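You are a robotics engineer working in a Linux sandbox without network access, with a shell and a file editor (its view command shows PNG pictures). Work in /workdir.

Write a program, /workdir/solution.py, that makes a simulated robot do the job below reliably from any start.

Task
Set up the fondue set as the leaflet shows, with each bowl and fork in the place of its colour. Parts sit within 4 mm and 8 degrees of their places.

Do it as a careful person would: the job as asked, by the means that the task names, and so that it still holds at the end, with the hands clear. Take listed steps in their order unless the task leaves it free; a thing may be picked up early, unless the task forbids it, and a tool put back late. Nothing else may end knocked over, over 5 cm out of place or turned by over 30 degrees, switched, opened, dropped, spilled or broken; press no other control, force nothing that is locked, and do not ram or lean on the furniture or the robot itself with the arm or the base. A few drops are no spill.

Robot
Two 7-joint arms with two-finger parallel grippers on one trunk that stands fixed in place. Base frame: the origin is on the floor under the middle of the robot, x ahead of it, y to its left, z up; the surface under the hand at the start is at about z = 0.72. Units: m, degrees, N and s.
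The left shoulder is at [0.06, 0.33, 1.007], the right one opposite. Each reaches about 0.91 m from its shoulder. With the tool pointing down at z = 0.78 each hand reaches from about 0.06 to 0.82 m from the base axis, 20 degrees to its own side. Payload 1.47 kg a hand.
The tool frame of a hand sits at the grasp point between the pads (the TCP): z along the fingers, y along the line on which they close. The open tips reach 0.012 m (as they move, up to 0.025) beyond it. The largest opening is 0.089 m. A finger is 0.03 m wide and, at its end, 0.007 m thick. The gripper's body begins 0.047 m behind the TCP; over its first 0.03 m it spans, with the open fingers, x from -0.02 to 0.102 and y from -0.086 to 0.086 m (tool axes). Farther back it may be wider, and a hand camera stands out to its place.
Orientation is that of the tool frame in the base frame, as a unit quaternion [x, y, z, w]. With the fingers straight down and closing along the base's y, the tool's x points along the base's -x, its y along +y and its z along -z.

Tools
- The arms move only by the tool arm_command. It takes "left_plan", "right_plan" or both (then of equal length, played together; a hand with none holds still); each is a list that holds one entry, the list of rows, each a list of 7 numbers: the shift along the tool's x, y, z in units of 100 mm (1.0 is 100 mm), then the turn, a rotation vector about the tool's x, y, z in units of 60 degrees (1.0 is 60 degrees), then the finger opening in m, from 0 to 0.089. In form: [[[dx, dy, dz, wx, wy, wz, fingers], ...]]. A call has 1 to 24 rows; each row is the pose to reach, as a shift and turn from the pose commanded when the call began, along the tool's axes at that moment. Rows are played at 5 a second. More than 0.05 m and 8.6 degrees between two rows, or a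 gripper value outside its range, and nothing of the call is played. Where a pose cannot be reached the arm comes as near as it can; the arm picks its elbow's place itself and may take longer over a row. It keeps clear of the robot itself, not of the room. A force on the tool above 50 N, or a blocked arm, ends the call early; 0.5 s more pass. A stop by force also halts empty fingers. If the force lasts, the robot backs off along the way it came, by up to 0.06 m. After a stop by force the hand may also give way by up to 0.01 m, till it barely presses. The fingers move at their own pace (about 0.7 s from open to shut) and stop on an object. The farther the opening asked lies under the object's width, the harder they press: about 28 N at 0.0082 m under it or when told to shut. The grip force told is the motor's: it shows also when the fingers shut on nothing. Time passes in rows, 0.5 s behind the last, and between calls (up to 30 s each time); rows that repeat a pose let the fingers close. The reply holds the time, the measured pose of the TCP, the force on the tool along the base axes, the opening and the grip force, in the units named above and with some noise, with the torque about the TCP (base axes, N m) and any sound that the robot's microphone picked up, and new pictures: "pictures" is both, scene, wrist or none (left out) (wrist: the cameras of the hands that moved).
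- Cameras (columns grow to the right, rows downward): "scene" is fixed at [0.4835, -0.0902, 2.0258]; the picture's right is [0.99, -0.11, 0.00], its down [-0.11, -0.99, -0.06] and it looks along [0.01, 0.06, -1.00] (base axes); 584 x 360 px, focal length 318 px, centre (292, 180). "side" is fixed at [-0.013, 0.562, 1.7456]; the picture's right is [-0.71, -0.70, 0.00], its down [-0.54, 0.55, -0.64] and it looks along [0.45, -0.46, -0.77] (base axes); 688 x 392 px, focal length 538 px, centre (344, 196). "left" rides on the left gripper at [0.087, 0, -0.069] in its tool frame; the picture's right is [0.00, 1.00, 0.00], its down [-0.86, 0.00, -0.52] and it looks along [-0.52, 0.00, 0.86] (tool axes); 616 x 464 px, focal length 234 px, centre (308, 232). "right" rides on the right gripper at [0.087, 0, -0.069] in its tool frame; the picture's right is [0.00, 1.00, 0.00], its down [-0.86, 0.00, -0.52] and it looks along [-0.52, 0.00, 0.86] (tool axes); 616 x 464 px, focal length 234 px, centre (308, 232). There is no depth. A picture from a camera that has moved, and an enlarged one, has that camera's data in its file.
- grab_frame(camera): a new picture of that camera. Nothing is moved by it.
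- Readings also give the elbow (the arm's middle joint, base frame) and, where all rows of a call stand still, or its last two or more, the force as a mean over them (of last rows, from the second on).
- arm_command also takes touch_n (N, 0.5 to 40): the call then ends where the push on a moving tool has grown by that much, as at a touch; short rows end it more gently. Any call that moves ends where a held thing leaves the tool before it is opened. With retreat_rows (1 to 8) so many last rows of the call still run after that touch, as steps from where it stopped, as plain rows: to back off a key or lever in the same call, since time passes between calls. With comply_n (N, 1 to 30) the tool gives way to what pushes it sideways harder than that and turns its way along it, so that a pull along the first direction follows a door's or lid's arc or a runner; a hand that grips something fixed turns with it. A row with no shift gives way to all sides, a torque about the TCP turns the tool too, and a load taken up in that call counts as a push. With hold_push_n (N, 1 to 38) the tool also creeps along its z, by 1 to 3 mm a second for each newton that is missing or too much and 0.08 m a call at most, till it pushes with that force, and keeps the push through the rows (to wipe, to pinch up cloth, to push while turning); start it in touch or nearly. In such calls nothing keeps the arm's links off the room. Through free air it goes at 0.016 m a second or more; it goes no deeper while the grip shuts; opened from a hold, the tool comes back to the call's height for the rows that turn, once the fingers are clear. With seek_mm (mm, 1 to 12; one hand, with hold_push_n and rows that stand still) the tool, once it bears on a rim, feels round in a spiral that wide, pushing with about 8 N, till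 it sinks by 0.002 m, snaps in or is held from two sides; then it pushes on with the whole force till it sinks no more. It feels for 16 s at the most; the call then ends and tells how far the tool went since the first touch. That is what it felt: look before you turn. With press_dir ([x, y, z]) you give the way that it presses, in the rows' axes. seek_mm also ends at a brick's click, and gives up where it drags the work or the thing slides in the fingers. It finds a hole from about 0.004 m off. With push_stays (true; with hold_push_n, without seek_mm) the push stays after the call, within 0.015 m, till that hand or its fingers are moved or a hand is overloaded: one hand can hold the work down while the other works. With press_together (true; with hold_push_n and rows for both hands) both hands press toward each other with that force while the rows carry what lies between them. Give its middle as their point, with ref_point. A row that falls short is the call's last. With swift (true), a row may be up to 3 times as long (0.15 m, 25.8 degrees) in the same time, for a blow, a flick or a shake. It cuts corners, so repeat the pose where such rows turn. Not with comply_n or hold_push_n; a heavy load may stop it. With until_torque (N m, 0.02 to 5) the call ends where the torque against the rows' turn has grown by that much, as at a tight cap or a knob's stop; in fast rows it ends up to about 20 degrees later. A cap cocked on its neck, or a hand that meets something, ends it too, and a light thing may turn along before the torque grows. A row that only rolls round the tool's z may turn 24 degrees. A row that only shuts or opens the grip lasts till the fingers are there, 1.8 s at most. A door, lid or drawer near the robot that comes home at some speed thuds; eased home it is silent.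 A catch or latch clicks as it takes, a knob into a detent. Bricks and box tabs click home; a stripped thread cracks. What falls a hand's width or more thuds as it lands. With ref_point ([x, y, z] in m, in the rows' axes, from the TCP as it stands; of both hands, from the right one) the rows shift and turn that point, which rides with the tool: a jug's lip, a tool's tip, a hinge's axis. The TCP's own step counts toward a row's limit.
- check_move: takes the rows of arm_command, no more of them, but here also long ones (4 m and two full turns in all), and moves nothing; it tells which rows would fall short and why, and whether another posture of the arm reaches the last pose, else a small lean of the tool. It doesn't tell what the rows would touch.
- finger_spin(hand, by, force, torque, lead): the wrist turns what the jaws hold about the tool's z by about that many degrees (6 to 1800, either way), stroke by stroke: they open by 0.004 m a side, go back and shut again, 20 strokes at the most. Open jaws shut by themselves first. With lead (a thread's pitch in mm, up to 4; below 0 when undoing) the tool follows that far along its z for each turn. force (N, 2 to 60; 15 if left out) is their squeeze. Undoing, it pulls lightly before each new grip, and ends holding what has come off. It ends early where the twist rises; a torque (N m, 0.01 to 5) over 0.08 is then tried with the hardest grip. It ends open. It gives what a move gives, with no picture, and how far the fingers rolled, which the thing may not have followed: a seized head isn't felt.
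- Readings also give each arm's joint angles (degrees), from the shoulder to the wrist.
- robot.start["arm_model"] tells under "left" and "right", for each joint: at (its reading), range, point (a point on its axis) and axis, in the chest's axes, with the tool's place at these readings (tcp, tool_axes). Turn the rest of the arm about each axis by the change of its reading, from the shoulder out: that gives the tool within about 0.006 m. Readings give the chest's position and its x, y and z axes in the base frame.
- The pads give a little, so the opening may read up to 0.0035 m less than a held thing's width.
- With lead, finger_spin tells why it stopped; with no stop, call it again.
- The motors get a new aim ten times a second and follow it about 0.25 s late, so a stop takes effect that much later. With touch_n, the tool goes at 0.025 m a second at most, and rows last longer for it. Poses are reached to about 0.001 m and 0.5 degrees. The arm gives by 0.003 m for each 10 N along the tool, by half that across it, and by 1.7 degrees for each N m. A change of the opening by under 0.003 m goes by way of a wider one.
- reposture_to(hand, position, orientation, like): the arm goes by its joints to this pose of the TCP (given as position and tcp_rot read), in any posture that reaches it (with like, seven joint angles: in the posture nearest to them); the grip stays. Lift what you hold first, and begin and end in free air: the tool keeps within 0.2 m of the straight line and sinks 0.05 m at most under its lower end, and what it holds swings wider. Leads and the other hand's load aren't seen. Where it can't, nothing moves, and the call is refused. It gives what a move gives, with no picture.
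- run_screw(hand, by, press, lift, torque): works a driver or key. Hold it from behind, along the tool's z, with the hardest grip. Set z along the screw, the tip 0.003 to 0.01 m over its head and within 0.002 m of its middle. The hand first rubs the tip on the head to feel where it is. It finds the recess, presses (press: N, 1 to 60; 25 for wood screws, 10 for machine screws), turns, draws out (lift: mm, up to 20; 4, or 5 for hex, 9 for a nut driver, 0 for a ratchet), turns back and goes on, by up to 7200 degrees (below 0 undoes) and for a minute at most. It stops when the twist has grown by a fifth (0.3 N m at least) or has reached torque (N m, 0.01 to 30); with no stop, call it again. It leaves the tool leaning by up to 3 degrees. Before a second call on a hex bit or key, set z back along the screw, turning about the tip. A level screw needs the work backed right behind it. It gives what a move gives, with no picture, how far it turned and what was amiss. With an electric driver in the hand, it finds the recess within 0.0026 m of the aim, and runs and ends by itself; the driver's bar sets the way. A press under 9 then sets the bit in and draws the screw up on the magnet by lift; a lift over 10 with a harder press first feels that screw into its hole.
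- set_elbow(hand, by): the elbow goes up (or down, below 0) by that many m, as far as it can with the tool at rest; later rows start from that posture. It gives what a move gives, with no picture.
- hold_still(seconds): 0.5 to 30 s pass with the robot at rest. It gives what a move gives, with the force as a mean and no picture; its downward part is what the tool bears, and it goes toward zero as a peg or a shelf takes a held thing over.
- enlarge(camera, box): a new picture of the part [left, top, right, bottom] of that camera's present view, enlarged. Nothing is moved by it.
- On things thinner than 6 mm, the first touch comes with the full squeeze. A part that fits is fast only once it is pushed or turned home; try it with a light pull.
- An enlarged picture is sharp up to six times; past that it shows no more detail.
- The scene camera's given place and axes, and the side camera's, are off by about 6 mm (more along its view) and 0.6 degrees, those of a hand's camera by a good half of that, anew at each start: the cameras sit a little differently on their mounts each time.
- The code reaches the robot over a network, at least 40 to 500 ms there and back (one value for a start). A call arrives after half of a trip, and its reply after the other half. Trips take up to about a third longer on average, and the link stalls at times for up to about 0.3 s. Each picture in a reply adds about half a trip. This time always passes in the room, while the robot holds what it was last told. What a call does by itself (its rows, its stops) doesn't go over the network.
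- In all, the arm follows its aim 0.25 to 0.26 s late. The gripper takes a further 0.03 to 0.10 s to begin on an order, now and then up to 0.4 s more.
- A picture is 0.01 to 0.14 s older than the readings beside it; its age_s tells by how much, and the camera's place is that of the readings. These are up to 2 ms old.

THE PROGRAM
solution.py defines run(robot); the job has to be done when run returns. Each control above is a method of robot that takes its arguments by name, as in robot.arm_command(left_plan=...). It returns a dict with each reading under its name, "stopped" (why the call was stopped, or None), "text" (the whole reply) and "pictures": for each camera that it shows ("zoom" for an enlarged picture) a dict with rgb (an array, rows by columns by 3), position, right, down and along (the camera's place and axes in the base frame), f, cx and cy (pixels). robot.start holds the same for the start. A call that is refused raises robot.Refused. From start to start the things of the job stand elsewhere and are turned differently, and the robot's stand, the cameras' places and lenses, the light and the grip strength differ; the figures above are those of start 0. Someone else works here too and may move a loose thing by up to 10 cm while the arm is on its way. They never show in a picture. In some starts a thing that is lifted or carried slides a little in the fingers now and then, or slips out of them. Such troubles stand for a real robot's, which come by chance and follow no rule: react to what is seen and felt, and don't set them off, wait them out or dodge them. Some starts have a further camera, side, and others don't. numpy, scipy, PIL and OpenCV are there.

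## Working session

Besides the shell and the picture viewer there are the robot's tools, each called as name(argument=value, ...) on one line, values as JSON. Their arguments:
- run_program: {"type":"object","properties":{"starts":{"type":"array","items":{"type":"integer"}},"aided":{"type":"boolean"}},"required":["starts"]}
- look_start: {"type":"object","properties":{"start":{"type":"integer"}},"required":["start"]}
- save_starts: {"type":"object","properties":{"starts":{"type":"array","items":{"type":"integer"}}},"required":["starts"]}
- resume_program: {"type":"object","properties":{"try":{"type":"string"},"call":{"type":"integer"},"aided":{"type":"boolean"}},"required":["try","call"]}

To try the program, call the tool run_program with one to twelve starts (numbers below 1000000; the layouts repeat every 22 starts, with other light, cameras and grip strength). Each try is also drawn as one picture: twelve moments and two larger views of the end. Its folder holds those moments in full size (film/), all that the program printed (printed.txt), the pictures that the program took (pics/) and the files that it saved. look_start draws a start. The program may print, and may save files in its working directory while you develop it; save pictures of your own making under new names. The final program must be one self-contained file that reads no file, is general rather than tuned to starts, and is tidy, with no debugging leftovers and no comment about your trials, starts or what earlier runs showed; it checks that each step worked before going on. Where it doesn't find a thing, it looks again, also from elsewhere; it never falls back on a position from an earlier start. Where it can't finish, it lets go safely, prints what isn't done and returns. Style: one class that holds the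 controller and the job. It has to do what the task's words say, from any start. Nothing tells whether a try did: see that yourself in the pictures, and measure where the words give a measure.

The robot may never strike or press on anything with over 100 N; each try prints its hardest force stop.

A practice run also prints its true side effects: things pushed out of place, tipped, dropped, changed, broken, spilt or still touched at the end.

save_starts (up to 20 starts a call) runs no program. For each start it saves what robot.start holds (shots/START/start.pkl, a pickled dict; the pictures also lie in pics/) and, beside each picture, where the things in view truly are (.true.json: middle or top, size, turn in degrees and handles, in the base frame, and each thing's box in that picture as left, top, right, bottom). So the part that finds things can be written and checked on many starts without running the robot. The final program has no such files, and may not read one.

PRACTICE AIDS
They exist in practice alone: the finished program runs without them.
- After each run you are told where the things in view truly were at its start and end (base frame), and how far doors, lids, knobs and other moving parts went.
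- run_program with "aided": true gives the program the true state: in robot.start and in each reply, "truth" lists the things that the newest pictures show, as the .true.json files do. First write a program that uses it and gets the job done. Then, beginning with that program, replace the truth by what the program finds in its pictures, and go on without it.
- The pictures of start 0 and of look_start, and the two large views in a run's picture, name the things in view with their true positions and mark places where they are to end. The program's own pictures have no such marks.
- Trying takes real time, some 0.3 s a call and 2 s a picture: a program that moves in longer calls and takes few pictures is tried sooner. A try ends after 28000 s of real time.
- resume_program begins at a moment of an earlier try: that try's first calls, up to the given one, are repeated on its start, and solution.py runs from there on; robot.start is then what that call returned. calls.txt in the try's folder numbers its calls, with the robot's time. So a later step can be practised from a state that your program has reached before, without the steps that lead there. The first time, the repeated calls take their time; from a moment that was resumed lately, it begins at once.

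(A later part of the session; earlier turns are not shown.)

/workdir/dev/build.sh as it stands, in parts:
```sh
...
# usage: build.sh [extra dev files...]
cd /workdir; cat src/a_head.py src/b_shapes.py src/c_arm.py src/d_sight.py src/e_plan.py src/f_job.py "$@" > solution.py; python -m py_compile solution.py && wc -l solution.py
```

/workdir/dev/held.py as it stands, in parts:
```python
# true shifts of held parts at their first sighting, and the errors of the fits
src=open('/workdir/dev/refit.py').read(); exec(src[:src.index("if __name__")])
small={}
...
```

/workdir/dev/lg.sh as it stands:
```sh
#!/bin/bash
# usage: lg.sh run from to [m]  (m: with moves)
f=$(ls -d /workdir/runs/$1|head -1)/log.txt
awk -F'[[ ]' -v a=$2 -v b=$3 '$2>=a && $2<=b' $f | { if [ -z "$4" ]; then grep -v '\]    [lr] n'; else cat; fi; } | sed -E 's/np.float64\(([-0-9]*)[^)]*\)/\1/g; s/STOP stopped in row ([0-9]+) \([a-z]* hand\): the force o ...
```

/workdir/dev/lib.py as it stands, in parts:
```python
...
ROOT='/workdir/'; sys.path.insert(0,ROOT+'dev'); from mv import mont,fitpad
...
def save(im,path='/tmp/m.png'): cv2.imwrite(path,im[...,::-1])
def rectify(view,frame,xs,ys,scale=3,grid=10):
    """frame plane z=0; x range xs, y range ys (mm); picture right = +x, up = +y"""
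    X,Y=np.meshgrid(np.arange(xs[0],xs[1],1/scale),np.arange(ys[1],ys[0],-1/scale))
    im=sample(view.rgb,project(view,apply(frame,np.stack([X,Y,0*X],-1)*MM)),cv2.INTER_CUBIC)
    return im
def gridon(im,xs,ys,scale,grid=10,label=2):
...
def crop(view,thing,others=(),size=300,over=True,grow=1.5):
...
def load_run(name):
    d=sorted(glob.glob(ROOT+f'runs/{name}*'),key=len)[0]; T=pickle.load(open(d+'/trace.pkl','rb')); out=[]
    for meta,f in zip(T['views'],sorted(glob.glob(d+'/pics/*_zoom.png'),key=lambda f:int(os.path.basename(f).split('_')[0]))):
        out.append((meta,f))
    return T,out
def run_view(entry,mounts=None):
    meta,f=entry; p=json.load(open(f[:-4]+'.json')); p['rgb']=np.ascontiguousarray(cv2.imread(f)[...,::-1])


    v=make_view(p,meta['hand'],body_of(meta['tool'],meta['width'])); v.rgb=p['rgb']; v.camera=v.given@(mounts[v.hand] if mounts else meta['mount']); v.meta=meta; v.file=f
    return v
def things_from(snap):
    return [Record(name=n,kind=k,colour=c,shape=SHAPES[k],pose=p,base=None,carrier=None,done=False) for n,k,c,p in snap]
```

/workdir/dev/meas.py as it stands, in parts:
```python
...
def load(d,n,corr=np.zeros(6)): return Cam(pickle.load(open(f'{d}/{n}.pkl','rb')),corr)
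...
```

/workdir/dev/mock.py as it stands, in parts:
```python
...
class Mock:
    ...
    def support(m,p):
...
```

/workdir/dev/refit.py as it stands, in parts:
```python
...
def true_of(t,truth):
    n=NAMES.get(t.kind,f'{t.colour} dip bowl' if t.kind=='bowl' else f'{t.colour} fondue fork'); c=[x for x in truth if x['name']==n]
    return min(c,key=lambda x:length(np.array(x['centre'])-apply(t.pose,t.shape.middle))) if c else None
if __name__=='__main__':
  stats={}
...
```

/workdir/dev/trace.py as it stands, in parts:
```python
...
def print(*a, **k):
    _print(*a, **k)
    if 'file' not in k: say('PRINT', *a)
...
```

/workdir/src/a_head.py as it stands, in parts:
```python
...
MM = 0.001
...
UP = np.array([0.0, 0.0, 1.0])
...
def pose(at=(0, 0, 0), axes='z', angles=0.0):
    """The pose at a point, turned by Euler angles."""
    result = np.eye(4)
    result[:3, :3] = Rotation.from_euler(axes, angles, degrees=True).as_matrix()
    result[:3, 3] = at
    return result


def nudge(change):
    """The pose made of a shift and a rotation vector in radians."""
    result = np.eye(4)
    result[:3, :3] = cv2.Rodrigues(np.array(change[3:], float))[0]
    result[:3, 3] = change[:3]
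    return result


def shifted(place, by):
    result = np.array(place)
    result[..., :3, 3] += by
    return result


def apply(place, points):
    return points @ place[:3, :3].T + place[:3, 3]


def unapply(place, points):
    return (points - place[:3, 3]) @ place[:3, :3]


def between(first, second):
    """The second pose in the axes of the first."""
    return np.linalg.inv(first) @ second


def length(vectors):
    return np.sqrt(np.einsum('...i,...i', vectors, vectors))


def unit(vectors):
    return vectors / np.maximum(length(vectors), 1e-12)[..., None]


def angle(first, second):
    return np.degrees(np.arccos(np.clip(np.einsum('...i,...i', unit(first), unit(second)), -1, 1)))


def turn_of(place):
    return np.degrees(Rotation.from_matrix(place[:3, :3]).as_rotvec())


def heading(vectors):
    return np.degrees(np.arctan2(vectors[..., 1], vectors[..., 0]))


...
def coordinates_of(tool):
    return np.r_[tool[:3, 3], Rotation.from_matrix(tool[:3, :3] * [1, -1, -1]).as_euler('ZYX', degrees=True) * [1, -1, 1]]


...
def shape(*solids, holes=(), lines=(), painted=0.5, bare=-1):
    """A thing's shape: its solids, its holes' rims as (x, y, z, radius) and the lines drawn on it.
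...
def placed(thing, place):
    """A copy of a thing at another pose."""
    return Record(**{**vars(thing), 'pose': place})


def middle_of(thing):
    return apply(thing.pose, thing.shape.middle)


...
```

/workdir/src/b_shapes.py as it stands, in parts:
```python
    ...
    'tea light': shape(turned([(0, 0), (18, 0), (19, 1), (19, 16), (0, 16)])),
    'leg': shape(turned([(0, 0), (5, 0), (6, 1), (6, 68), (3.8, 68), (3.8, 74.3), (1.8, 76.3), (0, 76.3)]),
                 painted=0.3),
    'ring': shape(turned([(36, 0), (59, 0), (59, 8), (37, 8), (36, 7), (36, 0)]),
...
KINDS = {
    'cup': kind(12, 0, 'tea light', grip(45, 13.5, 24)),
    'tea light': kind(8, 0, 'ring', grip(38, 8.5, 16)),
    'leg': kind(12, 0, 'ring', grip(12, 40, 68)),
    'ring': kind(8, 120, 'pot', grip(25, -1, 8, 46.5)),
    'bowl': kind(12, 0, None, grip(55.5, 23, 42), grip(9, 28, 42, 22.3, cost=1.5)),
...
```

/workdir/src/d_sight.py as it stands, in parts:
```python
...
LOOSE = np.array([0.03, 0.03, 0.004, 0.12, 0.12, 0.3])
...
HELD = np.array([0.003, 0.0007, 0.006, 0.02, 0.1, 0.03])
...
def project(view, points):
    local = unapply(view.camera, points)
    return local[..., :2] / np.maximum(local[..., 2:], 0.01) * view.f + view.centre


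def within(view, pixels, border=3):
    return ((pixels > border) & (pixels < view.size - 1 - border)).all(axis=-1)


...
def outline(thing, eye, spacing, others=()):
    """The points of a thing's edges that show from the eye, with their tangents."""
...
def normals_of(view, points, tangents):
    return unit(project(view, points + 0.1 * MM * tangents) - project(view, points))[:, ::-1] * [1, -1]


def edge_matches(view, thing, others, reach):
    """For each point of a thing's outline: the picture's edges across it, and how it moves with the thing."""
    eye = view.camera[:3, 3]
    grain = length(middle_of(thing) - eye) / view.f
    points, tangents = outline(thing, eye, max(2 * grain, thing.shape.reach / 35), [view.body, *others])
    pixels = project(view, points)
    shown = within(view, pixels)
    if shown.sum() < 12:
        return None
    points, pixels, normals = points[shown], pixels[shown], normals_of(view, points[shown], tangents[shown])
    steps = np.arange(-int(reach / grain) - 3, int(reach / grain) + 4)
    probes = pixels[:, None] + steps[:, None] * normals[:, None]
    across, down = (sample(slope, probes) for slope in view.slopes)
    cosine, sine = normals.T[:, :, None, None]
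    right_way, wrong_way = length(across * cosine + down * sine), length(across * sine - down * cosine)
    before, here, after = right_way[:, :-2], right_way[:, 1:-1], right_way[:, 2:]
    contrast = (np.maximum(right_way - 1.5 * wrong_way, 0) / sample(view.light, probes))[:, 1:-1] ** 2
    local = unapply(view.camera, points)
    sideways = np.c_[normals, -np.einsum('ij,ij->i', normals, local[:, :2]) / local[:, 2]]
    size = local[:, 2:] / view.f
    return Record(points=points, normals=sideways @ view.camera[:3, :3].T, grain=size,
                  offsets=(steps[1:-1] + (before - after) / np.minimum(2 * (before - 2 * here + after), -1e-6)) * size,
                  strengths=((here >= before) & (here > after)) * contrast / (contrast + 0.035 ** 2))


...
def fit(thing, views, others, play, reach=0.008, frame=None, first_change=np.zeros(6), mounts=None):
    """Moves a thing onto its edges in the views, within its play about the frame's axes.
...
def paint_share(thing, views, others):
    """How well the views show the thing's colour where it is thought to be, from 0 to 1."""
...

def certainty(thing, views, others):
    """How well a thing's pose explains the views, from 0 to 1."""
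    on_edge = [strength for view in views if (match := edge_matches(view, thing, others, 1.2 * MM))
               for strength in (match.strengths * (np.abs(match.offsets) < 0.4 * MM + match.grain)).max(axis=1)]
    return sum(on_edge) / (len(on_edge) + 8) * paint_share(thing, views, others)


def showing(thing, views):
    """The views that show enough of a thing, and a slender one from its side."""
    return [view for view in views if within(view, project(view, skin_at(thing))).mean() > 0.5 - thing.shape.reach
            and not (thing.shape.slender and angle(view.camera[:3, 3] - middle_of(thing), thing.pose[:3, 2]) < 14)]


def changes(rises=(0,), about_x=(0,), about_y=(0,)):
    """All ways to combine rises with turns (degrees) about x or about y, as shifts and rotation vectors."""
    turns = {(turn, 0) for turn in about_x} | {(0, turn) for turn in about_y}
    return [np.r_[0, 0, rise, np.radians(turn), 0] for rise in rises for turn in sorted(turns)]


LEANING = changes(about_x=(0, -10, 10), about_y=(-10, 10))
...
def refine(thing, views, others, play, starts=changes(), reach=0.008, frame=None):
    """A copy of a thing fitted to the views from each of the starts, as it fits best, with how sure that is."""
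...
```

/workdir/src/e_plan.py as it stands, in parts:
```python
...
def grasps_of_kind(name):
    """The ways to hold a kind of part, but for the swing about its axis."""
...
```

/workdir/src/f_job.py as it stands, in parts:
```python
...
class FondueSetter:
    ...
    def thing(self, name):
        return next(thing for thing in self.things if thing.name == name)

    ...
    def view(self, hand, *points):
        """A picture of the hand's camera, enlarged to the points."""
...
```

```bash
cd /workdir; W=200 dev/lg.sh 015_start0 200 210 m; W=200 dev/lg.sh 015_start13 203 212 m;  W=200 dev/lg.sh 015_start4 336 348 m
```

```text
200 l n24 at [.553 0.136 1.009] [-45.6 9.8 0.1] miss [-0.2 1. 0.6] 0.3 w 12.7 F [0.0, -0.9, 0.1] el 62 
201 l n18 at [.613 .002 1.0109] [-10.8 10.1 -0.1] miss [-0.9 -1.6 -0.3] 0.2 w 12.7 F [-0.2, 0.0, -0.5] el 79 
202 blue fork OK 0.66 moved [-13.4 2.8 -22.1] [.602 .004 .918] tilt 23.3
202 board OK 0.57 moved [0.1 -0.2 0.] [.543 -.080 0.779] tilt 0.0 | err [0.7 -0.6 0.] t 0
203 l n8 at [0.592 .009 1.0307] [-9.5 33.5 -1.2] miss [1.2 0.5 0.8] 0.1 w 12.7 F [1.0, -0.8, -0.9] el 41 
204 blue fork OK 0.75 moved [-0.6 0.4 2.7] [.616 .003 .944] tilt 0.8
204 board OK 0.37 moved [-0.4 -0.2 0.] [.543 -.080 0.779] tilt 0.0 | err [0.2 -0.8 0.] t 0
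205 l n4 T4 at [.589 .009 1.0084] [-9.9 34.4 -1.2] miss [-0.2 0.2 0.6] 0.3 w 12.7 F [-0.1, 0.4, 0.1] el 50 
206 l n22 T4 at [.589 0.009 .972] [-9.9 34.4 -1.2] miss [-0.1 -0.2 60.] 0.3 w 12.7 F [0.4, 0.6, 0.7] el 54 TOUCH r10
207 l n7 SEEK at [.593 .012 .916] [-5.7 40.3 -6.1] miss [3.5 3.1 -56.2] 7.1 w 12.7 F [0.8, 0.5, 0.0] el 44 
207 set_in True left 0.8
208 l n3 at [.593 .012 .916] [-5.7 39.8 -6.1] miss [0.1 -0. 0.] 0.5 w 26.7 F [1.2, 0.6, -1.0] el 46 heard=thud 
209 l n7 at [.594 .015 .973] [-5.7 40.3 -6.1] miss [0.2 -0.8 0.5] 0.0 w 26.7 F [0.4, -0.2, 0.8] el 39 
210 blue fork FAILED 0.00 moved [0.3 -2.7 -0.] [6.168e-01 4.000e-04 8.300e-01] tilt 0.0
210 PRINT Setback: the blue fork is not where it was.
203 r n13 T20 at [.721 -.103 1.0119] [16.3 20. 0.] miss [-0.6 0. -0.7] 0.1 w 12.7 F [0.5, -0.6, -0.5] el 12 
204 r n8 at [.717 -.198 1.0115] [16.3 20. 0.] miss [1.6 0.3 -1.1] 0.1 w 12.7 F [-0.6, 0.2, 0.0] el 8 
205 blue fork OK 0.67 moved [-25.2 -7.6 35.6] [.694 -.205 .975] tilt 36.0
205 board OK 0.62 moved [-0.3 0.3 0.] [.638 -.120 0.779] tilt 0.0 | err [0.1 -0.7 -0.] t 0
206 r n13 at [.716 -.197 .986] [16.6 55.4 -0.4] miss [-0.3 0.3 1.6] 0.4 w 12.7 F [0.7, -0.3, -0.2] el 46 
207 blue fork OK 0.77 moved [0. 0. 0.1] [.717 -.197 0.943] tilt 0.6
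207 board OK 0.47 moved [-0.2 0.2 0.] [0.638 -.120 0.779] tilt 0.0 | err [-0. -0.5 -0.] t 0
208 r n4 T4 at [.716 -.198 .965] [16.1 56. 0.] miss [-0.5 -0.2 -0.2] 0.5 w 12.7 F [0.5, 0.5, 0.1] el 45 
209 r n21 T4 at [.716 -.197 0.869] [16.4 55.6 0.5] miss [-0.1 0.5 -1.4] 0.4 w 12.7 F [-1.0, 0.5, 0.3] el 68 
209 set_in True left -4.4
210 r n3 at [.716 -.197 .869] [16.3 55.6 0.4] miss [-0.1 0. 0.1] 0.2 w 26.5 F [0.4, 0.9, 0.4] el 67 
211 r n11 at [.716 -.197 .962] [16.4 55.6 0.5] miss [-0.1 0.1 0.9] 0.0 w 26.5 F [-0.4, 0.4, 0.0] el 47 
212 blue fork FAILED 0.02 moved [1.6 0.5 -0.6] [.719 -.197 .829] tilt 0.2
212 PRINT Setback: the blue fork is not where it was.
336 r n3 at [.738 .092 .895] [-120.3 -40.4 -0.3] miss [0. -0. 0.1] 0.0 w 13.0 F [-0.1, -0.6, 0.2] el 41 
337 r n13 T20 at [.738 .093 1.0063] [-120.3 -40.3 -0.2] miss [0.5 0.9 0.2] 0.1 w 13.0 F [-0.9, 0.1, 1.0] el 33 
338 r n16 at [.745 -.165 1.0113] [-124.8 -39.9 0.2] miss [-0.4 -1. -0.8] 0.3 w 13.0 F [0.0, -0.8, 0.0] el 44 
339 green fork OK 0.66 moved [1.3 2.2 -1.3] [.749 -.160 .938] tilt 3.0 | err [2.6 3.9 -1.3] t 1
339 board OK 0.86 moved [-0. 0.6 0.] [.665 -.129 0.779] tilt 0.0 | err [0.8 0.8 0.] t 0
340 r n3 at [.746 -.162 1.0144] [-1.255e+02 -3.670e+01 -1.000e-01] miss [-0.3 0.5 0.8] 0.3 w 13.0 F [0.0, 0.6, -1.0] el 47 
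341 green fork OK 0.65 moved [-2.3 -3.1 1.8] [.746 -.163 .943] tilt 3.9 | err [0.2 0.7 0.7] t 4
341 board OK 0.84 moved [0.1 0.2 0.] [.665 -.128 0.779] tilt 0.0 | err [0.8 1.1 0.] t 0
342 r n3 at [0.747 -.163 1.0128] [-125. -40.5 -0.3] miss [0.2 0.1 1.1] 0.2 w 13.0 F [-0.6, -0.5, -0.8] el 43 
343 green fork OK 0.67 moved [0.5 0.7 -0.2] [.749 -.159 0.942] tilt 2.1 | err [0.5 1.6 0.] t 0
343 board OK 0.84 moved [-0.1 -0. 0.] [.665 -0.129 0.779] tilt 0.0 | err [0.8 1. 0.] t 0
344 r n3 T4 at [.748 -.161 .992] [-124.8 -38.6 0.4] miss [1.2 0.3 -0.5] 0.4 w 13.0 F [-0.5, 0.1, 0.7] el 45 
345 r n21 T4 at [.746 -0.162 .901] [-124.7 -38.4 0.4] miss [-1. -0.2 3.4] 0.3 w 13.0 F [0.2, -0.2, 1.2] el 51 TOUCH r21
345 set_in True left 0.4
346 r n3 at [.746 -0.162 .901] [-124.7 -38.4 0.4] miss [0. 0. 0.] 0.0 w 26.3 F [0.7, -0.8, -0.5] el 51 
347 r n8 at [.746 -.161 .967] [-124.7 -38.4 0.4] miss [-0.2 0. -0.5] 0.0 w 26.3 F [0.2, -0.3, 0.1] el 49 
348 green fork OK 0.74 moved [-0.2 0. 0.1] [0.748 -.160 .830] tilt 0.1 | err [1. 0.5 0.1] t 0
348 seat green fork board True
348 DONE green fork
348 PLAN yellow fork left lean -50 width 13 cost 2.04 to ('board', (-24, 105, 32), 180)
```

```bash
cd /workdir; cat > dev/hb.py <<'EOF'
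# held-part bench: builds a list of held views with their true poses (upright parts only)
src=open('/workdir/dev/refit.py').read(); exec(src[:src.index("if __name__")])
def held_cases(runs,kinds=None,per=99):
    out=[]; count={}
    for d in sorted(sum([glob.glob(ROOT+f'runs/{r}_start*') for r in runs],[])):
        if not os.path.exists(d+'/trace.pkl'): continue
        T,E=load_run(os.path.basename(d)); prev=None
        for e in E:
            m=e[0]; th=things_from(m['before'])
            for name,p0,p1,sure,i in m['fits']:
                if m['held']!=name: continue
                first=prev!=(name,i); prev=(name,i); t=th[i]; t.pose=p0; x=true_of(t,m['truth'])
                if not first or kinds and t.kind not in kinds: continue
                if name=='blue fork': true=p0
                elif not x or x['tilt']>1 or length(np.array(x['centre'])-middle_of(t))>0.02: continue
                else:
                    true=pose((0,0,0),'z',heading(p0[:3,0])); true=shifted(true,np.array(x['centre'])-apply(true,t.shape.middle))
                key=(d,t.kind); count[key]=count.get(key,0)+1
                if count[key]<=per: out.append(Record(tag=f"{d.split('start')[-1]}:{m['call']}",e=e,i=i,things=th,true=true,prior=p0,kind=t.kind))
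            if not m['held']: prev=None
    return out
def contact_of(c):
    tool=c.e[0]['tool']; lean=coordinates_of(between(c.true,tool))[4]; w=c.e[0]['width']
    g=min(grasps_of_kind(c.kind),key=lambda g:abs(coordinates_of(g.place)[4]-lean)+1000*abs(g.width-w)); return g.contact,lean
if __name__=='__main__':
    C=held_cases(['015'],['fork','leg'])
    for c in C:
        v=run_view(c.e); t=placed(c.things[c.i],c.true); others=[o for k,o in enumerate(c.things) if k!=c.i and o.pose is not None]
        contact,lean=contact_of(c); tool=v.body.pose; pads=pose(apply(tool,contact),'z',heading(tool[:3,1])-90)
        f=refine(t,[v],others,HELD,frame=pads); ch=between(pads,f.pose)@between(c.true,pads)
        print(c.tag,c.kind,f'lean {lean:.0f} sure true {certainty(t,[v],others):.2f} fit {f.sure:.2f} shift {(ch[:3,3]/MM).round(1)} turn {turn_of(ch).round(1)} foot {((unapply(pads,f.pose[:3,3])-unapply(pads,c.true[:3,3]))/MM).round(1)}')
EOF
export OMP_NUM_THREADS=1 OPENBLAS_NUM_THREADS=1; python dev/hb.py
```

```text
0:81 leg lean -0 sure true 0.70 fit 0.71 shift [0.3 0.1 0.6] turn [-0.4 -3.6 -0.1] foot [ 3.8 -0.3  0.7]
0:97 leg lean -0 sure true 0.74 fit 0.75 shift [-0.9  0.3  0.6] turn [ 0.2 -1.1  0. ] foot [0.2 0.4 0.6]
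0:111 leg lean 10 sure true 0.81 fit 0.84 shift [-0.2  0.3  0.6] turn [-0.4 -0.7 -0. ] foot [ 0.4 -0.1  0.6]
0:202 fork lean 10 sure true 0.60 fit 0.54 shift [-0.2  0.4  0.3] turn [-0.2 -0.2  0.4] foot [ 0.2 -0.2  0.3]
1:82 leg lean -0 sure true 0.48 fit 0.74 shift [ 1.  -0.2  0.1] turn [-0.5 -0.4  0.1] foot [ 1.4 -0.7  0. ]
1:96 leg lean 10 sure true 0.44 fit 0.68 shift [-0.2 -0.3  1.5] turn [-0.3 -0.7  0. ] foot [ 0.5 -0.6  1.5]
1:110 leg lean -0 sure true 0.25 fit 0.75 shift [1.2 0.6 0.1] turn [ 0.5  0.5 -0. ] foot [0.7 1.  0.1]
1:201 fork lean 20 sure true 0.51 fit 0.51 shift [-0.6  0.2 -0.2] turn [-0.  -0.2  0.2] foot [-0.2  0.1 -0.2]
13:82 leg lean 10 sure true 0.74 fit 0.75 shift [-0.4 -0.1  0.7] turn [ 0.3 -0.9 -0. ] foot [0.4 0.2 0.7]
13:95 leg lean -0 sure true 0.80 fit 0.78 shift [ 0.8 -0.2 -0.4] turn [0.1 0.6 0. ] foot [ 0.2 -0.1 -0.4]
13:108 leg lean -0 sure true 0.77 fit 0.77 shift [ 1.1  0.  -0.4] turn [ 0.1  0.3 -0. ] foot [ 0.9  0.1 -0.4]
13:190 fork lean -40 sure true 0.74 fit 0.70 shift [-0.2 -0.2 -0.3] turn [-0.  -0.8  0.3] foot [ 1.8 -0.2 -0.3]
13:205 fork lean 20 sure true 0.48 fit 0.43 shift [-1.2  0.1  1.2] turn [-0.2 -1.7 -0.3] foot [ 3.  -0.4  1.4]
16:128 leg lean 10 sure true 0.46 fit 0.71 shift [0.2 0.3 1.4] turn [-0.  -0.2  0. ] foot [0.5 0.3 1.4]
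16:141 leg lean 10 sure true 0.56 fit 0.71 shift [-0.5  0.7  1.2] turn [-0.1 -1.3 -0. ] foot [0.8 0.6 1.2]
16:154 leg lean 10 sure true 0.59 fit 0.74 shift [-0.9  0.4  1.9] turn [-0.2 -0.9  0.1] foot [0.1 0.2 1.9]
19:267 leg lean 10 sure true 0.68 fit 0.75 shift [-0.4  0.4  0.6] turn [-0.  -0.5 -0. ] foot [0.  0.4 0.6]
19:280 leg lean -0 sure true 0.73 fit 0.74 shift [ 0.  -0.   0.3] turn [ 0.2 -0.6  0. ] foot [0.6 0.1 0.3]
19:294 leg lean -0 sure true 0.76 fit 0.78 shift [ 0.1 -0.4 -0.1] turn [ 0.1 -0.8  0. ] foot [ 0.8 -0.3 -0.1]
3:79 leg lean 30 sure true 0.28 fit 0.74 shift [ 0.8  1.5 -0.9] turn [-0.1  0.6  0. ] foot [ 0.3  1.4 -0.9]
3:92 leg lean 10 sure true 0.51 fit 0.71 shift [0.3 0.3 1.1] turn [-0.1 -0.2 -0. ] foot [0.5 0.2 1.1]
3:105 leg lean 20 sure true 0.40 fit 0.63 shift [ 1.5  0.4 -1. ] turn [-0.6  0.2 -0.1] foot [ 1.3 -0.2 -1. ]
3:225 fork lean -40 sure true 0.64 fit 0.70 shift [-0.6 -0.5 -0.4] turn [-0.1 -1.   0.2] foot [ 1.8 -0.8 -0.4]
3:240 fork lean -40 sure true 0.67 fit 0.72 shift [ 0.4 -0.6 -0.5] turn [-0.  -1.2  0.4] foot [ 3.3 -0.7 -0.6]
3:256 fork lean 30 sure true 0.27 fit 0.35 shift [ 0.1 -0.1 -4. ] turn [-0.3  0.   0.1] foot [ 0.  -0.9 -4. ]
3:270 fork lean 30 sure true 0.34 fit 0.39 shift [-1.1  0.9 -2.3] turn [-0.2 -0.6 -0.1] foot [ 0.3  0.4 -2.3]
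4:151 leg lean 10 sure true 0.42 fit 0.65 shift [-1.8  0.6  1.4] turn [ 0.4 -1.2  0.2] foot [-0.6  1.   1.5]
4:165 leg lean 0 sure true 0.74 fit 0.73 shift [-0.4  0.3  0.7] turn [-0.1 -0.7  0. ] foot [0.2 0.2 0.7]
4:179 leg lean 0 sure true 0.79 fit 0.82 shift [0.2 0.1 0.6] turn [-0.  -0.2  0. ] foot [0.4 0.1 0.6]
4:307 fork lean -40 sure true 0.67 fit 0.70 shift [-0.3 -0.3 -1.5] turn [-0.2 -2.5  0.1] foot [ 5.8 -0.7 -1.3]
4:324 fork lean 30 sure true 0.34 fit 0.53 shift [ 0.2  0.3 -2.2] turn [ 0.1 -1.3 -0.5] foot [ 3.4  0.5 -2.2]
4:339 fork lean -40 sure true 0.65 fit 0.66 shift [-1.3  0.3  0.2] turn [-0.2 -3.6 -0.2] foot [ 7.5 -0.2  0.2]
4:360 fork lean -50 sure true 0.79 fit 0.80 shift [ 1.  -0.1 -0.6] turn [0.1 0.1 0.4] foot [ 0.6  0.1 -0.6]
4:374 fork lean -50 sure true 0.76 fit 0.75 shift [ 1.1 -0.4 -0.7] turn [ 0.3 -2.3  0.3] foot [ 6.7  0.4 -0.8]
8:79 leg lean 0 sure true 0.35 fit 0.70 shift [ 1.6 -0.1  1. ] turn [-0.5 -3.9 -0.1] foot [ 5.4 -0.6  1. ]/workdir/dev/hb.py:24: UserWarning: Gimbal lock detected. Setting third angle to zero since it is not possible to uniquely determine all angles.
  g=min(grasps_of_kind(c.kind),key=lambda g:abs(coordinates_of(g.place)[4]-lean)+1000*abs(g.width-w)); return g.contact,lean
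```

```bash
cd /workdir; cat > /tmp/o.py <<'EOF'
src=open('/workdir/dev/hb.py').read(); exec(src[:src.index("if __name__=='__main__':\n    C")])
C=held_cases(['015'],['fork']); ims=[]
for c in C:
    if c.tag not in ('3:225','3:240','4:339','4:360','4:374','13:190'): continue
    v=run_view(c.e); tool=v.body.pose
    # rectify on the plane through the fork's axis facing the camera
    ax=c.true[:3,2]; y=unit(np.cross(ax,v.camera[:3,3]-c.true[:3,3])); fr=np.eye(4); fr[:3,0]=y; fr[:3,1]=ax; fr[:3,2]=np.cross(y,ax); fr[:3,3]=c.true[:3,3]
    im=rectify(v,fr,(-18,18),(-10,170),5); im=np.uint8(255*(im/255.)**0.7)
    ims.append(gridon(im,(-18,18),(-10,170),5,10,1))
save(np.hstack(ims))
EOF
export OMP_NUM_THREADS=1 OPENBLAS_NUM_THREADS=1; python /tmp/o.py
```

```text
(no output)
```

View /tmp/m.png

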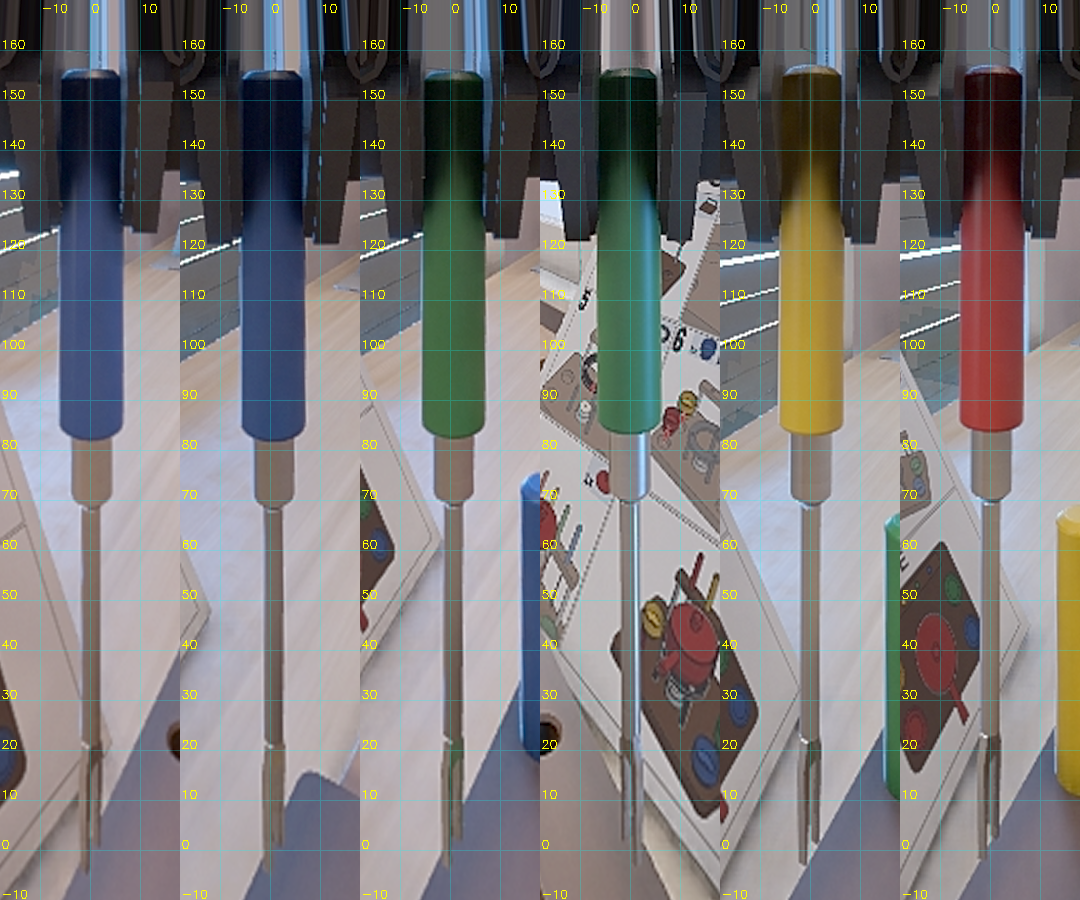

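```bash
cd /workdir; python - <<'EOF'
import re
p='src/d_sight.py'; s=open(p).read()
s=s.replace('''    points, tangents = outline(thing, eye, max(2 * grain, thing.shape.reach / 35), [view.body, *others])
    pixels = project(view, points)
    shown = within(view, pixels)
    if shown.sum() < 12:
        return None
    points, pixels, normals = points[shown], pixels[shown], normals_of(view, points[shown], tangents[shown])
''','''    points, tangents = outline(thing, eye, max(2 * grain, thing.shape.reach / 35), [view.body, *others])
    shown = within(view, project(view, points))
    if shown.sum() < 12:
        return None
    points, tangents = points[shown], tangents[shown]
    pixels, normals = project(view, points), normals_of(view, points, tangents)
''')
s=s.replace('''    return Record(points=points, normals=sideways @ view.camera[:3, :3].T, grain=size,
''','''    return Record(points=points, normals=sideways @ view.camera[:3, :3].T, grain=size,
                  spans=length(np.cross(tangents, unit(points - eye))),
''')
s=s.replace('''def certainty(thing, views, others):
    """How well a thing's pose explains the views, from 0 to 1."""
    on_edge = [strength for view in views if (match := edge_matches(view, thing, others, 1.2 * MM))
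               for strength in (match.strengths * (np.abs(match.offsets) < 0.4 * MM + match.grain)).max(axis=1)]
    return sum(on_edge) / (len(on_edge) + 8) * paint_share(thing, views, others)
''','''def support(thing, views, others):
    """How much of a thing's outline lies on edges in the views, and how much of it shows."""
    sums = np.zeros(2)
    for match in filter(None, (edge_matches(view, thing, others, 1.2 * MM) for view in views)):
        on_edge = (match.strengths * (np.abs(match.offsets) < 0.4 * MM + match.grain)).max(axis=1)
        sums += match.spans @ on_edge, match.spans.sum()
    return sums
''')
s=s.replace('''def showing(''','''def certainty(thing, views, others):
    """How well a thing's pose explains the views, from 0 to 1."""
    on_edge, shown = support(thing, views, others)
    return on_edge / (shown + 8) * paint_share(thing, views, others)


def showing(''')
open(p,'w').write(s)
EOF
cat > dev/hb2.py <<'EOF'
src=open('/workdir/dev/hb.py').read(); exec(src[:src.index("if __name__=='__main__':\n    C")])
import warnings; warnings.simplefilter('ignore')
# records, for simulated slips, every hypothesis with its support, for offline choice
C=held_cases(['015'],sys.argv[1].split(','),per=int(sys.argv[2])); rng=np.random.default_rng(0); out=[]
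TIGHT=np.array([0.0012,0.0007,0.0015,0.01,0.008,0.02]); DOWN=np.array([0.0012,0.0007,0.006,0.01,0.008,0.02]); WIDE=np.array([0.003,0.0007,0.006,0.02,0.1,0.03])
for c in C:
    v=run_view(c.e); others=[o for k,o in enumerate(c.things) if k!=c.i and o.pose is not None]
    contact,lean=contact_of(c); tool=v.body.pose; pads=pose(apply(tool,contact),'z',heading(tool[:3,1])-90)
    for dz,pitch in ((0,0),(0,0),(5,0),(11,0),(0,8),(0,-8),(3,20),(3,-20)):
        ch=np.r_[rng.normal()*0.0008,rng.normal()*0.0004,dz*MM+rng.normal()*0.0008,0,np.radians(pitch+rng.normal()*0.4),0]
        prior=pads@nudge(ch)@between(pads,c.true); H=[]
        for name,play,starts,reach in (('tight',TIGHT,changes(),0.004),('down',DOWN,changes((-0.004,-0.009,-0.016)),0.006),('wide',WIDE,changes((0,-0.009),about_y=(0,-10,10,-22,22,-38,38)),0.008)):
            for st in starts:
                t=placed(c.things[c.i],prior); fit(t,[v],others,play,reach,pads,st); d=between(pads,t.pose)@between(prior,pads)
                H.append(dict(name=name,sup=support(t,[v],others),paint=paint_share(t,[v],others),change=np.r_[d[:3,3],np.radians(turn_of(d))],foot=(unapply(pads,t.pose[:3,3])-unapply(pads,c.true[:3,3]))/MM,tilt=angle(t.pose[:3,2],UP)))
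        out.append(dict(tag=c.tag,kind=c.kind,lean=lean,dz=dz,pitch=pitch,H=H))
pickle.dump(out,open(f'/tmp/hb_{sys.argv[3]}.pkl','wb'))
EOF
export OMP_NUM_THREADS=1 OPENBLAS_NUM_THREADS=1; time (python dev/hb2.py fork,leg,pot,lid 3 a & python dev/hb2.py "cup,tea light,ring,bowl" 2 b; wait)
```

```text
real	2m8.744s
user	3m30.918s
sys	0m0.167s
```

```bash
cd /workdir; cat > /tmp/e.py <<'EOF'
import pickle,numpy as np
D=pickle.load(open('/tmp/hb_a.pkl','rb'))+pickle.load(open('/tmp/hb_b.pkl','rb'))
def choose(H,base,gain,add):
    ev=lambda h:(h['sup'][0]-base*h['sup'][1])
    best=H[0]; e0=max(ev(best),0)
    sc=[e0]+[ (ev(h)-add*(1+(h['name']=='wide')))/(1+gain*(1+(h['name']=='wide')))*h['paint'] for h in H[1:]]
    return H[int(np.argmax(sc))]
def bad(d,h): return np.hypot(*h['foot'][:2])>(3.5 if d['kind']=='fork' else 2.5) or abs(h['foot'][2])>3 or h['tilt']>4
for base,gain,add in [(0.3,0,0),(0.3,0.1,0),(0.3,0.2,0),(0.3,0.1,2),(0.2,0.1,0),(0.2,0.1,2),(0.2,0.05,2),(0.15,0.1,0),(0.15,0.05,1),(0.1,0.1,0),(0.0,0.1,0),(0.2,0.15,1)]:
    row=''
    for k in ('fork','leg','cup','tea light','ring','bowl','pot','lid'):
        g=lambda f:[bad(d,choose(d['H'],base,gain,add)) for d in D if d['kind']==k and f(d)]
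        a,b,c=g(lambda d:d['dz']==0 and d['pitch']==0),g(lambda d:d['dz']>0 and d['pitch']==0),g(lambda d:d['pitch']!=0)
        row+=f" {k[:4]} {sum(a)}/{len(a)} {sum(b)} {sum(c)}/{len(c)}|"
    print(base,gain,add,row)
for d in D:
    h=choose(d['H'],0.2,0.1,0)
    if d['pitch']==0 and bad(d,h): print(d['tag'],d['kind'],round(d['lean']),d['dz'],h['name'],h['foot'].round(),round(h['tilt']),h['sup'].round(),'tight',d['H'][0]['sup'].round(),d['H'][0]['foot'].round())
EOF
python /tmp/e.py | cut -c1-190
```

```text
0.3 0 0  fork 3/20 3 16/40| leg 10/44 6 22/88| cup 0/10 0 2/20| tea  0/12 0 0/24| ring 0/14 0 0/28| bowl 0/26 0 0/52| pot 0/2 0 0/4| lid 0/0 0 0/0|
0.3 0.1 0  fork 1/20 2 16/40| leg 7/44 5 25/88| cup 0/10 0 3/20| tea  0/12 0 0/24| ring 0/14 0 0/28| bowl 0/26 0 0/52| pot 0/2 0 0/4| lid 0/0 0 0/0|
0.3 0.2 0  fork 0/20 2 16/40| leg 0/44 4 26/88| cup 0/10 0 4/20| tea  0/12 0 0/24| ring 0/14 0 0/28| bowl 0/26 0 1/52| pot 0/2 0 0/4| lid 0/0 0 0/0|
0.3 0.1 2  fork 0/20 1 20/40| leg 0/44 4 26/88| cup 0/10 0 3/20| tea  0/12 0 0/24| ring 0/14 0 0/28| bowl 0/26 0 0/52| pot 0/2 0 0/4| lid 0/0 0 0/0|
0.2 0.1 0  fork 0/20 2 15/40| leg 4/44 5 32/88| cup 0/10 0 4/20| tea  0/12 0 0/24| ring 0/14 0 0/28| bowl 0/26 0 0/52| pot 0/2 0 0/4| lid 0/0 0 0/0|
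0.2 0.1 2  fork 0/20 1 17/40| leg 0/44 4 32/88| cup 0/10 0 4/20| tea  0/12 0 0/24| ring 0/14 0 0/28| bowl 0/26 0 1/52| pot 0/2 0 0/4| lid 0/0 0 0/0|
0.2 0.05 2  fork 0/20 1 15/40| leg 1/44 5 32/88| cup 0/10 0 2/20| tea  0/12 0 0/24| ring 0/14 0 0/28| bowl 0/26 0 0/52| pot 0/2 0 0/4| lid 0/0 0 0/0|
0.15 0.1 0  fork 0/20 1 16/40| leg 3/44 6 34/88| cup 0/10 0 4/20| tea  0/12 0 0/24| ring 0/14 0 0/28| bowl 0/26 0 1/52| pot 0/2 0 0/4| lid 0/0 0 0/0|
0.15 0.05 1  fork 0/20 1 15/40| leg 7/44 6 34/88| cup 0/10 0 2/20| tea  0/12 0 0/24| ring 0/14 0 0/28| bowl 0/26 0 0/52| pot 0/2 0 0/4| lid 0/0 0 0/0|
0.1 0.1 0  fork 0/20 1 16/40| leg 2/44 6 36/88| cup 0/10 0 5/20| tea  0/12 0 0/24| ring 0/14 0 0/28| bowl 0/26 0 1/52| pot 0/2 0 0/4| lid 0/0 0 0/0|
0.0 0.1 0  fork 0/20 1 15/40| leg 2/44 6 42/88| cup 0/10 0 6/20| tea  0/12 0 0/24| ring 0/14 0 0/28| bowl 0/26 0 1/52| pot 0/2 0 0/4| lid 0/0 0 0/0|
0.2 0.15 1  fork 0/20 1 16/40| leg 0/44 4 33/88| cup 0/10 0 5/20| tea  0/12 0 0/24| ring 0/14 0 0/28| bowl 0/26 0 1/52| pot 0/2 0 0/4| lid 0/0 0 0/0|
0:81 leg 0 0 wide [ 3. -0.  1.] 3 [41. 53.] tight [34. 47.] [-1.  0.  1.]
0:81 leg 0 5 wide [ 3. -0.  1.] 4 [41. 53.] tight [23. 49.] [-1.  0.  3.]
3:79 leg 30 0 wide [-5.  2. -2.] 5 [53. 61.] tight [46. 58.] [0. 1. 1.]
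3:79 leg 30 5 wide [-5.  2. -1.] 5 [53. 62.] tight [44. 58.] [-1.  2.  4.]
3:105 leg 20 0 wide [-5.  0. -3.] 6 [48. 63.] tight [41. 61.] [ 1. -0. -1.]
3:105 leg 20 5 tight [-0.  0.  4.] 1 [43. 61.] tight [43. 61.] [-0.  0.  4.]
4:324 fork 30 5 tight [1. 1. 3.] 1 [27. 49.] tight [27. 49.] [1. 1. 3.]
4:324 fork 30 11 wide [2. 1. 5.] 1 [27. 48.] tight [20. 46.] [-1.  1. 10.]
8:79 leg 0 0 wide [ 6. -0.  0.] 4 [43. 55.] tight [34. 50.] [1. 0. 1.]
8:79 leg 0 5 wide [ 5. -1.  2.] 4 [41. 55.] tight [22. 47.] [-1. -1.  4.]
8:79 leg 0 11 wide [ 5. -1.  2.] 5 [41. 55.] tight [11. 32.] [-0.  0. 10.]
```

```bash
cd /workdir; cat > /tmp/o.py <<'EOF'
src=open('/workdir/dev/hb.py').read(); exec(src[:src.index("if __name__=='__main__':\n    C")])
C=held_cases(['015'],['leg']); ims=[]
for c in C:
    if c.tag not in ('0:81','3:79','3:105','8:79'): continue
    v=run_view(c.e); t=placed(c.things[c.i],c.true); contact,lean=contact_of(c); tool=v.body.pose; pads=pose(apply(tool,contact),'z',heading(tool[:3,1])-90)
    t=refine(t,[v],[],np.array([0.0012,0.0007,0.0015,0.01,0.008,0.02]),frame=pads)
    a=crop(v,t,size=400,over=False,grow=0.9); b=crop(v,t,size=400,grow=0.9)
    ims.append(np.vstack([np.uint8(255*(a/255.)**0.55),np.uint8(255*(b/255.)**0.55)]))
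save(np.hstack(ims))
EOF
export OMP_NUM_THREADS=1 OPENBLAS_NUM_THREADS=1; python /tmp/o.py 2>/dev/null
```

```text
(no output)
```

View /tmp/m.png

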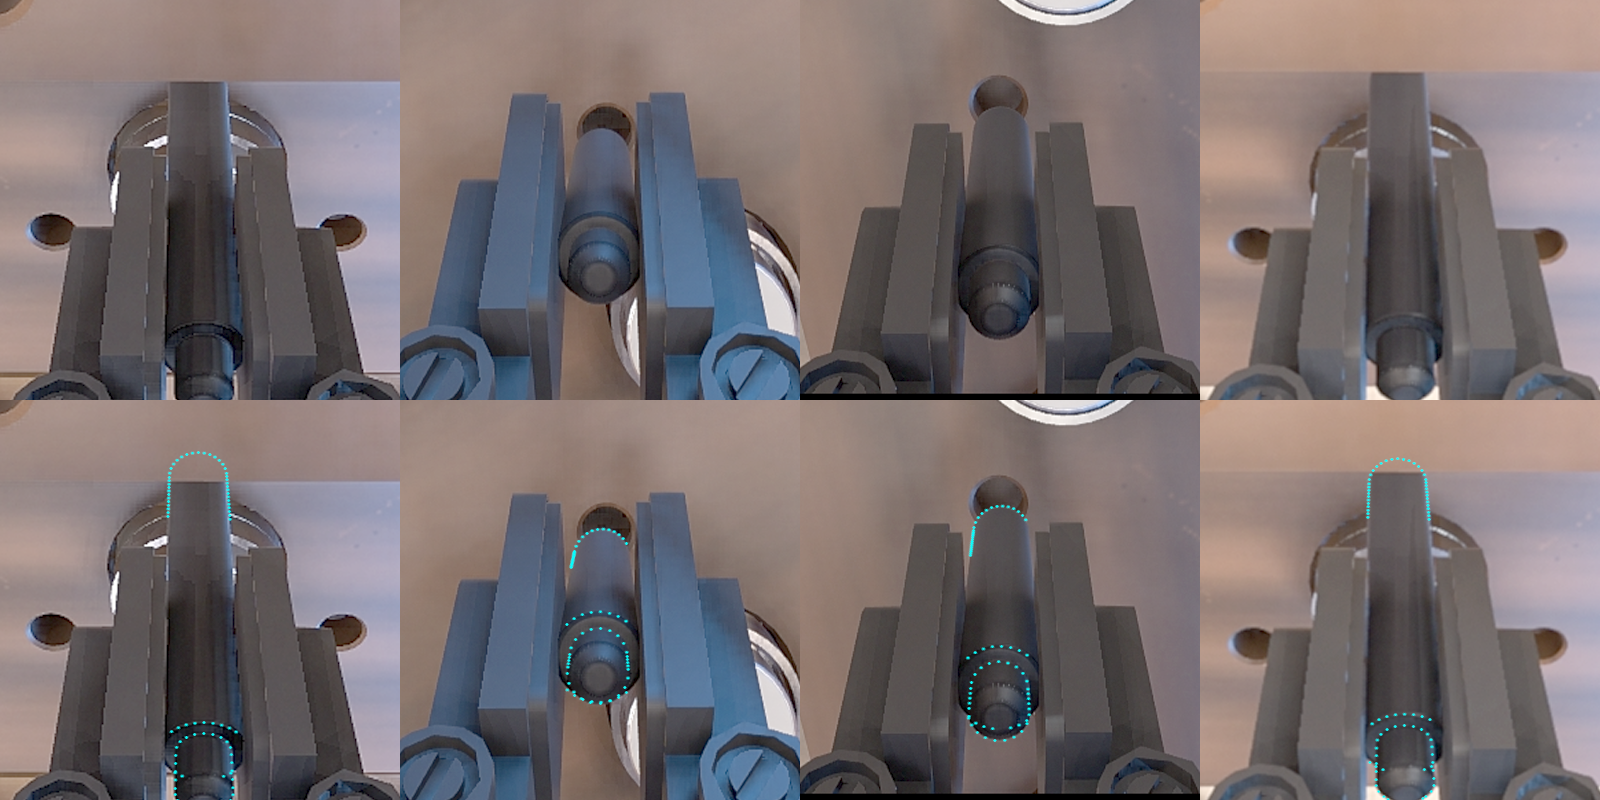

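```bash
cd /workdir; python - <<'EOF'
p='src/b_shapes.py'; s=open(p).read()
s=s.replace("(6, 1), (6, 68), (3.8, 68), (3.8, 74.3), (1.8, 76.3), (0, 76.3)]),\n                 painted=0.3)","(6, 1), (6, 67), (5, 68), (3.8, 68), (3.8, 74.3), (1.8, 76.3), (0, 76.3)]),\n                 painted=0.3)")
open(p,'w').write(s)
EOF
cat > dev/mb.py <<'EOF'
# at-rest bench: repeats the close measures of non-slender parts with an upright and a leaning hypothesis
src=open('/workdir/dev/refit.py').read(); exec(src[:src.index("if __name__")])
UPRIGHT=np.array([0.03,0.03,0.003,0.004,0.004,0.3]); out=[]
for s in sys.argv[2:]:
    T,E=load_run(f'015_start{s}'); log=open(ROOT+f'runs/015_start{s}/log.txt').read(); count={}
    for e in E:
        m=e[0]; th=things_from(m['before'])
        if m['held'] or len(m['fits'])!=1: continue
        name,p0,p1,sure,i=m['fits'][0]; t=th[i]
        if t.kind not in KINDS or t.shape.slender or t.pose is None: continue
        t.pose=p0; x=true_of(t,m['truth'])
        if not x or length(np.array(x['centre'])-middle_of(t))>0.012: continue
        count[t.kind]=count.get(t.kind,0)+1
        if count[t.kind]>10: continue
        v=run_view(e); others=[o for k,o in enumerate(th) if k!=i and o.pose is not None]
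        if length(v.camera[:3,3]-middle_of(t))>0.22: continue
        up=pose((0,0,0),'z',heading(p0[:3,0])); up=shifted(up,np.r_[middle_of(t)[:2],x['centre'][2]+np.random.normal()*0.001]-apply(up,t.shape.middle)); H=[]
        for play,starts in ((UPRIGHT,changes()),(LOOSE,LEANING)):
            for st in starts:
                f=placed(t,up); fit(f,[v],others,play,0.008,None,st)
                H.append(dict(sup=support(f,[v],others),paint=paint_share(f,[v],others),err=(middle_of(f)-x['centre'])/MM,tilt=angle(f.pose[:3,2],UP)))
        out.append(dict(tag=f"{s}:{m['call']}",kind=t.kind,true_tilt=x['tilt'],H=H))
pickle.dump(out,open(f'/tmp/mb_{sys.argv[1]}.pkl','wb'))
EOF
export OMP_NUM_THREADS=1 OPENBLAS_NUM_THREADS=1; time (python dev/mb.py a 0 1 3 4 & python dev/mb.py b 8 13 16 19; wait)
cat > /tmp/e.py <<'EOF'
import pickle,numpy as np
D=pickle.load(open('/tmp/mb_a.pkl','rb'))+pickle.load(open('/tmp/mb_b.pkl','rb'))
ev=lambda h:h['sup'][0]-0.3*h['sup'][1]
for k in ('cup','tea light','ring','bowl','pot','lid'):
    R=[d for d in D if d['kind']==k and d['true_tilt']<2]
    if not R: continue
    E=np.array([d['H'][0]['err'] for d in R]); S=np.array([d['H'][0]['sup'][0]/(d['H'][0]['sup'][1]+8)*d['H'][0]['paint'] for d in R])
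    gain=np.array([(max(map(ev,d['H'][1:]))-4)/ev(d['H'][0]) for d in R])
    print(k,len(R),'err mean',E.mean(0).round(1),'sd',E.std(0).round(1),'max',np.abs(E).max(0).round(1),'sure',np.percentile(S,[0,10,50]).round(2),'gain top',np.sort(gain)[-5:].round(2))
for d in D:
    if d['true_tilt']>=2: b=max(d['H'][1:],key=ev); print(d['tag'],d['kind'],d['true_tilt'],'up',d['H'][0]['sup'].round(),d['H'][0]['err'].round(),'lean',b['sup'].round(),b['err'].round(),round(b['tilt']))
EOF
python /tmp/e.py
```

```text
cup 31 err mean [-0.1  0.  -1.6] sd [0.8 1.3 2.4] max [1.7 3.1 4.9] sure [0.62 0.77 0.81] gain top [1.15 1.15 1.19 1.26 1.32]
tea light 16 err mean [ 0.3  0.5 -0.6] sd [1.8 1.8 2.6] max [7.  4.2 7.8] sure [0.73 0.78 0.89] gain top [0.99 1.   1.   1.16 1.32]
ring 14 err mean [-0.2 -0.5  0.1] sd [0.4 0.6 0.2] max [1.  1.7 0.4] sure [0.72 0.74 0.8 ] gain top [0.99 1.   1.   1.   1.01]
bowl 48 err mean [ 0.2 -0.2  0.2] sd [0.4 0.5 0.3] max [1.1 1.1 0.7] sure [0.6  0.72 0.82] gain top [1.01 1.01 1.01 1.03 1.04]
pot 2 err mean [ 1.4 -0.4  1.7] sd [0.4 0.5 0.1] max [1.8 1.  1.8] sure [0.78 0.79 0.82] gain top [0.98 1.01]
lid 1 err mean [ 0.3 -0.3 -1.8] sd [0. 0. 0.] max [0.3 0.3 1.8] sure [0.81 0.81 0.81] gain top [0.96]
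1:61 tea light 17 up [158. 291.] [ 1. -1.  1.] lean [276. 291.] [ 0.  1. -2.] 15
4:265 bowl 70 up [151. 466.] [ 13.  14. -22.] lean [132. 399.] [  6.   5. -15.] 13
4:399 lid 14 up [130. 257.] [-1.  3.  5.] lean [191. 207.] [-0.  1. -2.] 14
13:170 bowl 19 up [131. 583.] [-0. -4.  6.] lean [371. 504.] [-0.  1. -1.] 18
19:55 cup 15 up [513. 997.] [ 2. -0.  0.] lean [819. 981.] [ 0. -0.  1.] 15
real	0m18.097s
user	0m28.723s
sys	0m0.278s
```

```bash
cd /workdir; cat > /tmp/o.py <<'EOF'
src=open('/workdir/dev/refit.py').read(); exec(src[:src.index("if __name__")])
D=pickle.load(open('/tmp/mb_a.pkl','rb'))+pickle.load(open('/tmp/mb_b.pkl','rb'))
R=sorted([d for d in D if d['kind']=='cup' and d['true_tilt']<2],key=lambda d:d['H'][0]['err'][2]); R=R[:2]+R[8:9]+R[-1:]
R+=sorted([d for d in D if d['kind']=='tea light' and d['true_tilt']<2],key=lambda d:-np.abs(d['H'][0]['err']).max())[:2]
ims=[]
for d in R:
    s,c=d['tag'].split(':'); T,E=load_run(f'015_start{s}'); e=[e for e in E if e[0]['call']==int(c)][0]; v=run_view(e); th=things_from(e[0]['before']); t=th[e[0]['fits'][0][4]]; t.pose=e[0]['fits'][0][1]
    x=true_of(t,e[0]['truth']); t.pose=pose(np.array(x['centre'])-t.shape.middle); print(d['tag'],d['H'][0]['err'].round(1))
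    fit(t,[v],[],np.array([.002,.002,1e-5,1e-5,1e-5,1e-5]),0.003)
    ims.append(np.hstack([crop(v,t,size=400,over=False,grow=1.1),crop(v,t,size=400,grow=1.1)]))
save(np.vstack([np.hstack(ims[i:i+2]) for i in (0,2,4)]))
EOF
export OMP_NUM_THREADS=1 OPENBLAS_NUM_THREADS=1; python /tmp/o.py
```

```text
19:130 [ 1.1 -1.4 -4.9]
19:70 [-1.7  2.2 -4.9]
19:72 [-1.1  1.6 -4.4]
16:93 [-0.3 -0.3  0.7]
8:71 [7.  0.7 7.8]
13:72 [-0.3 -3.6  4.2]
```

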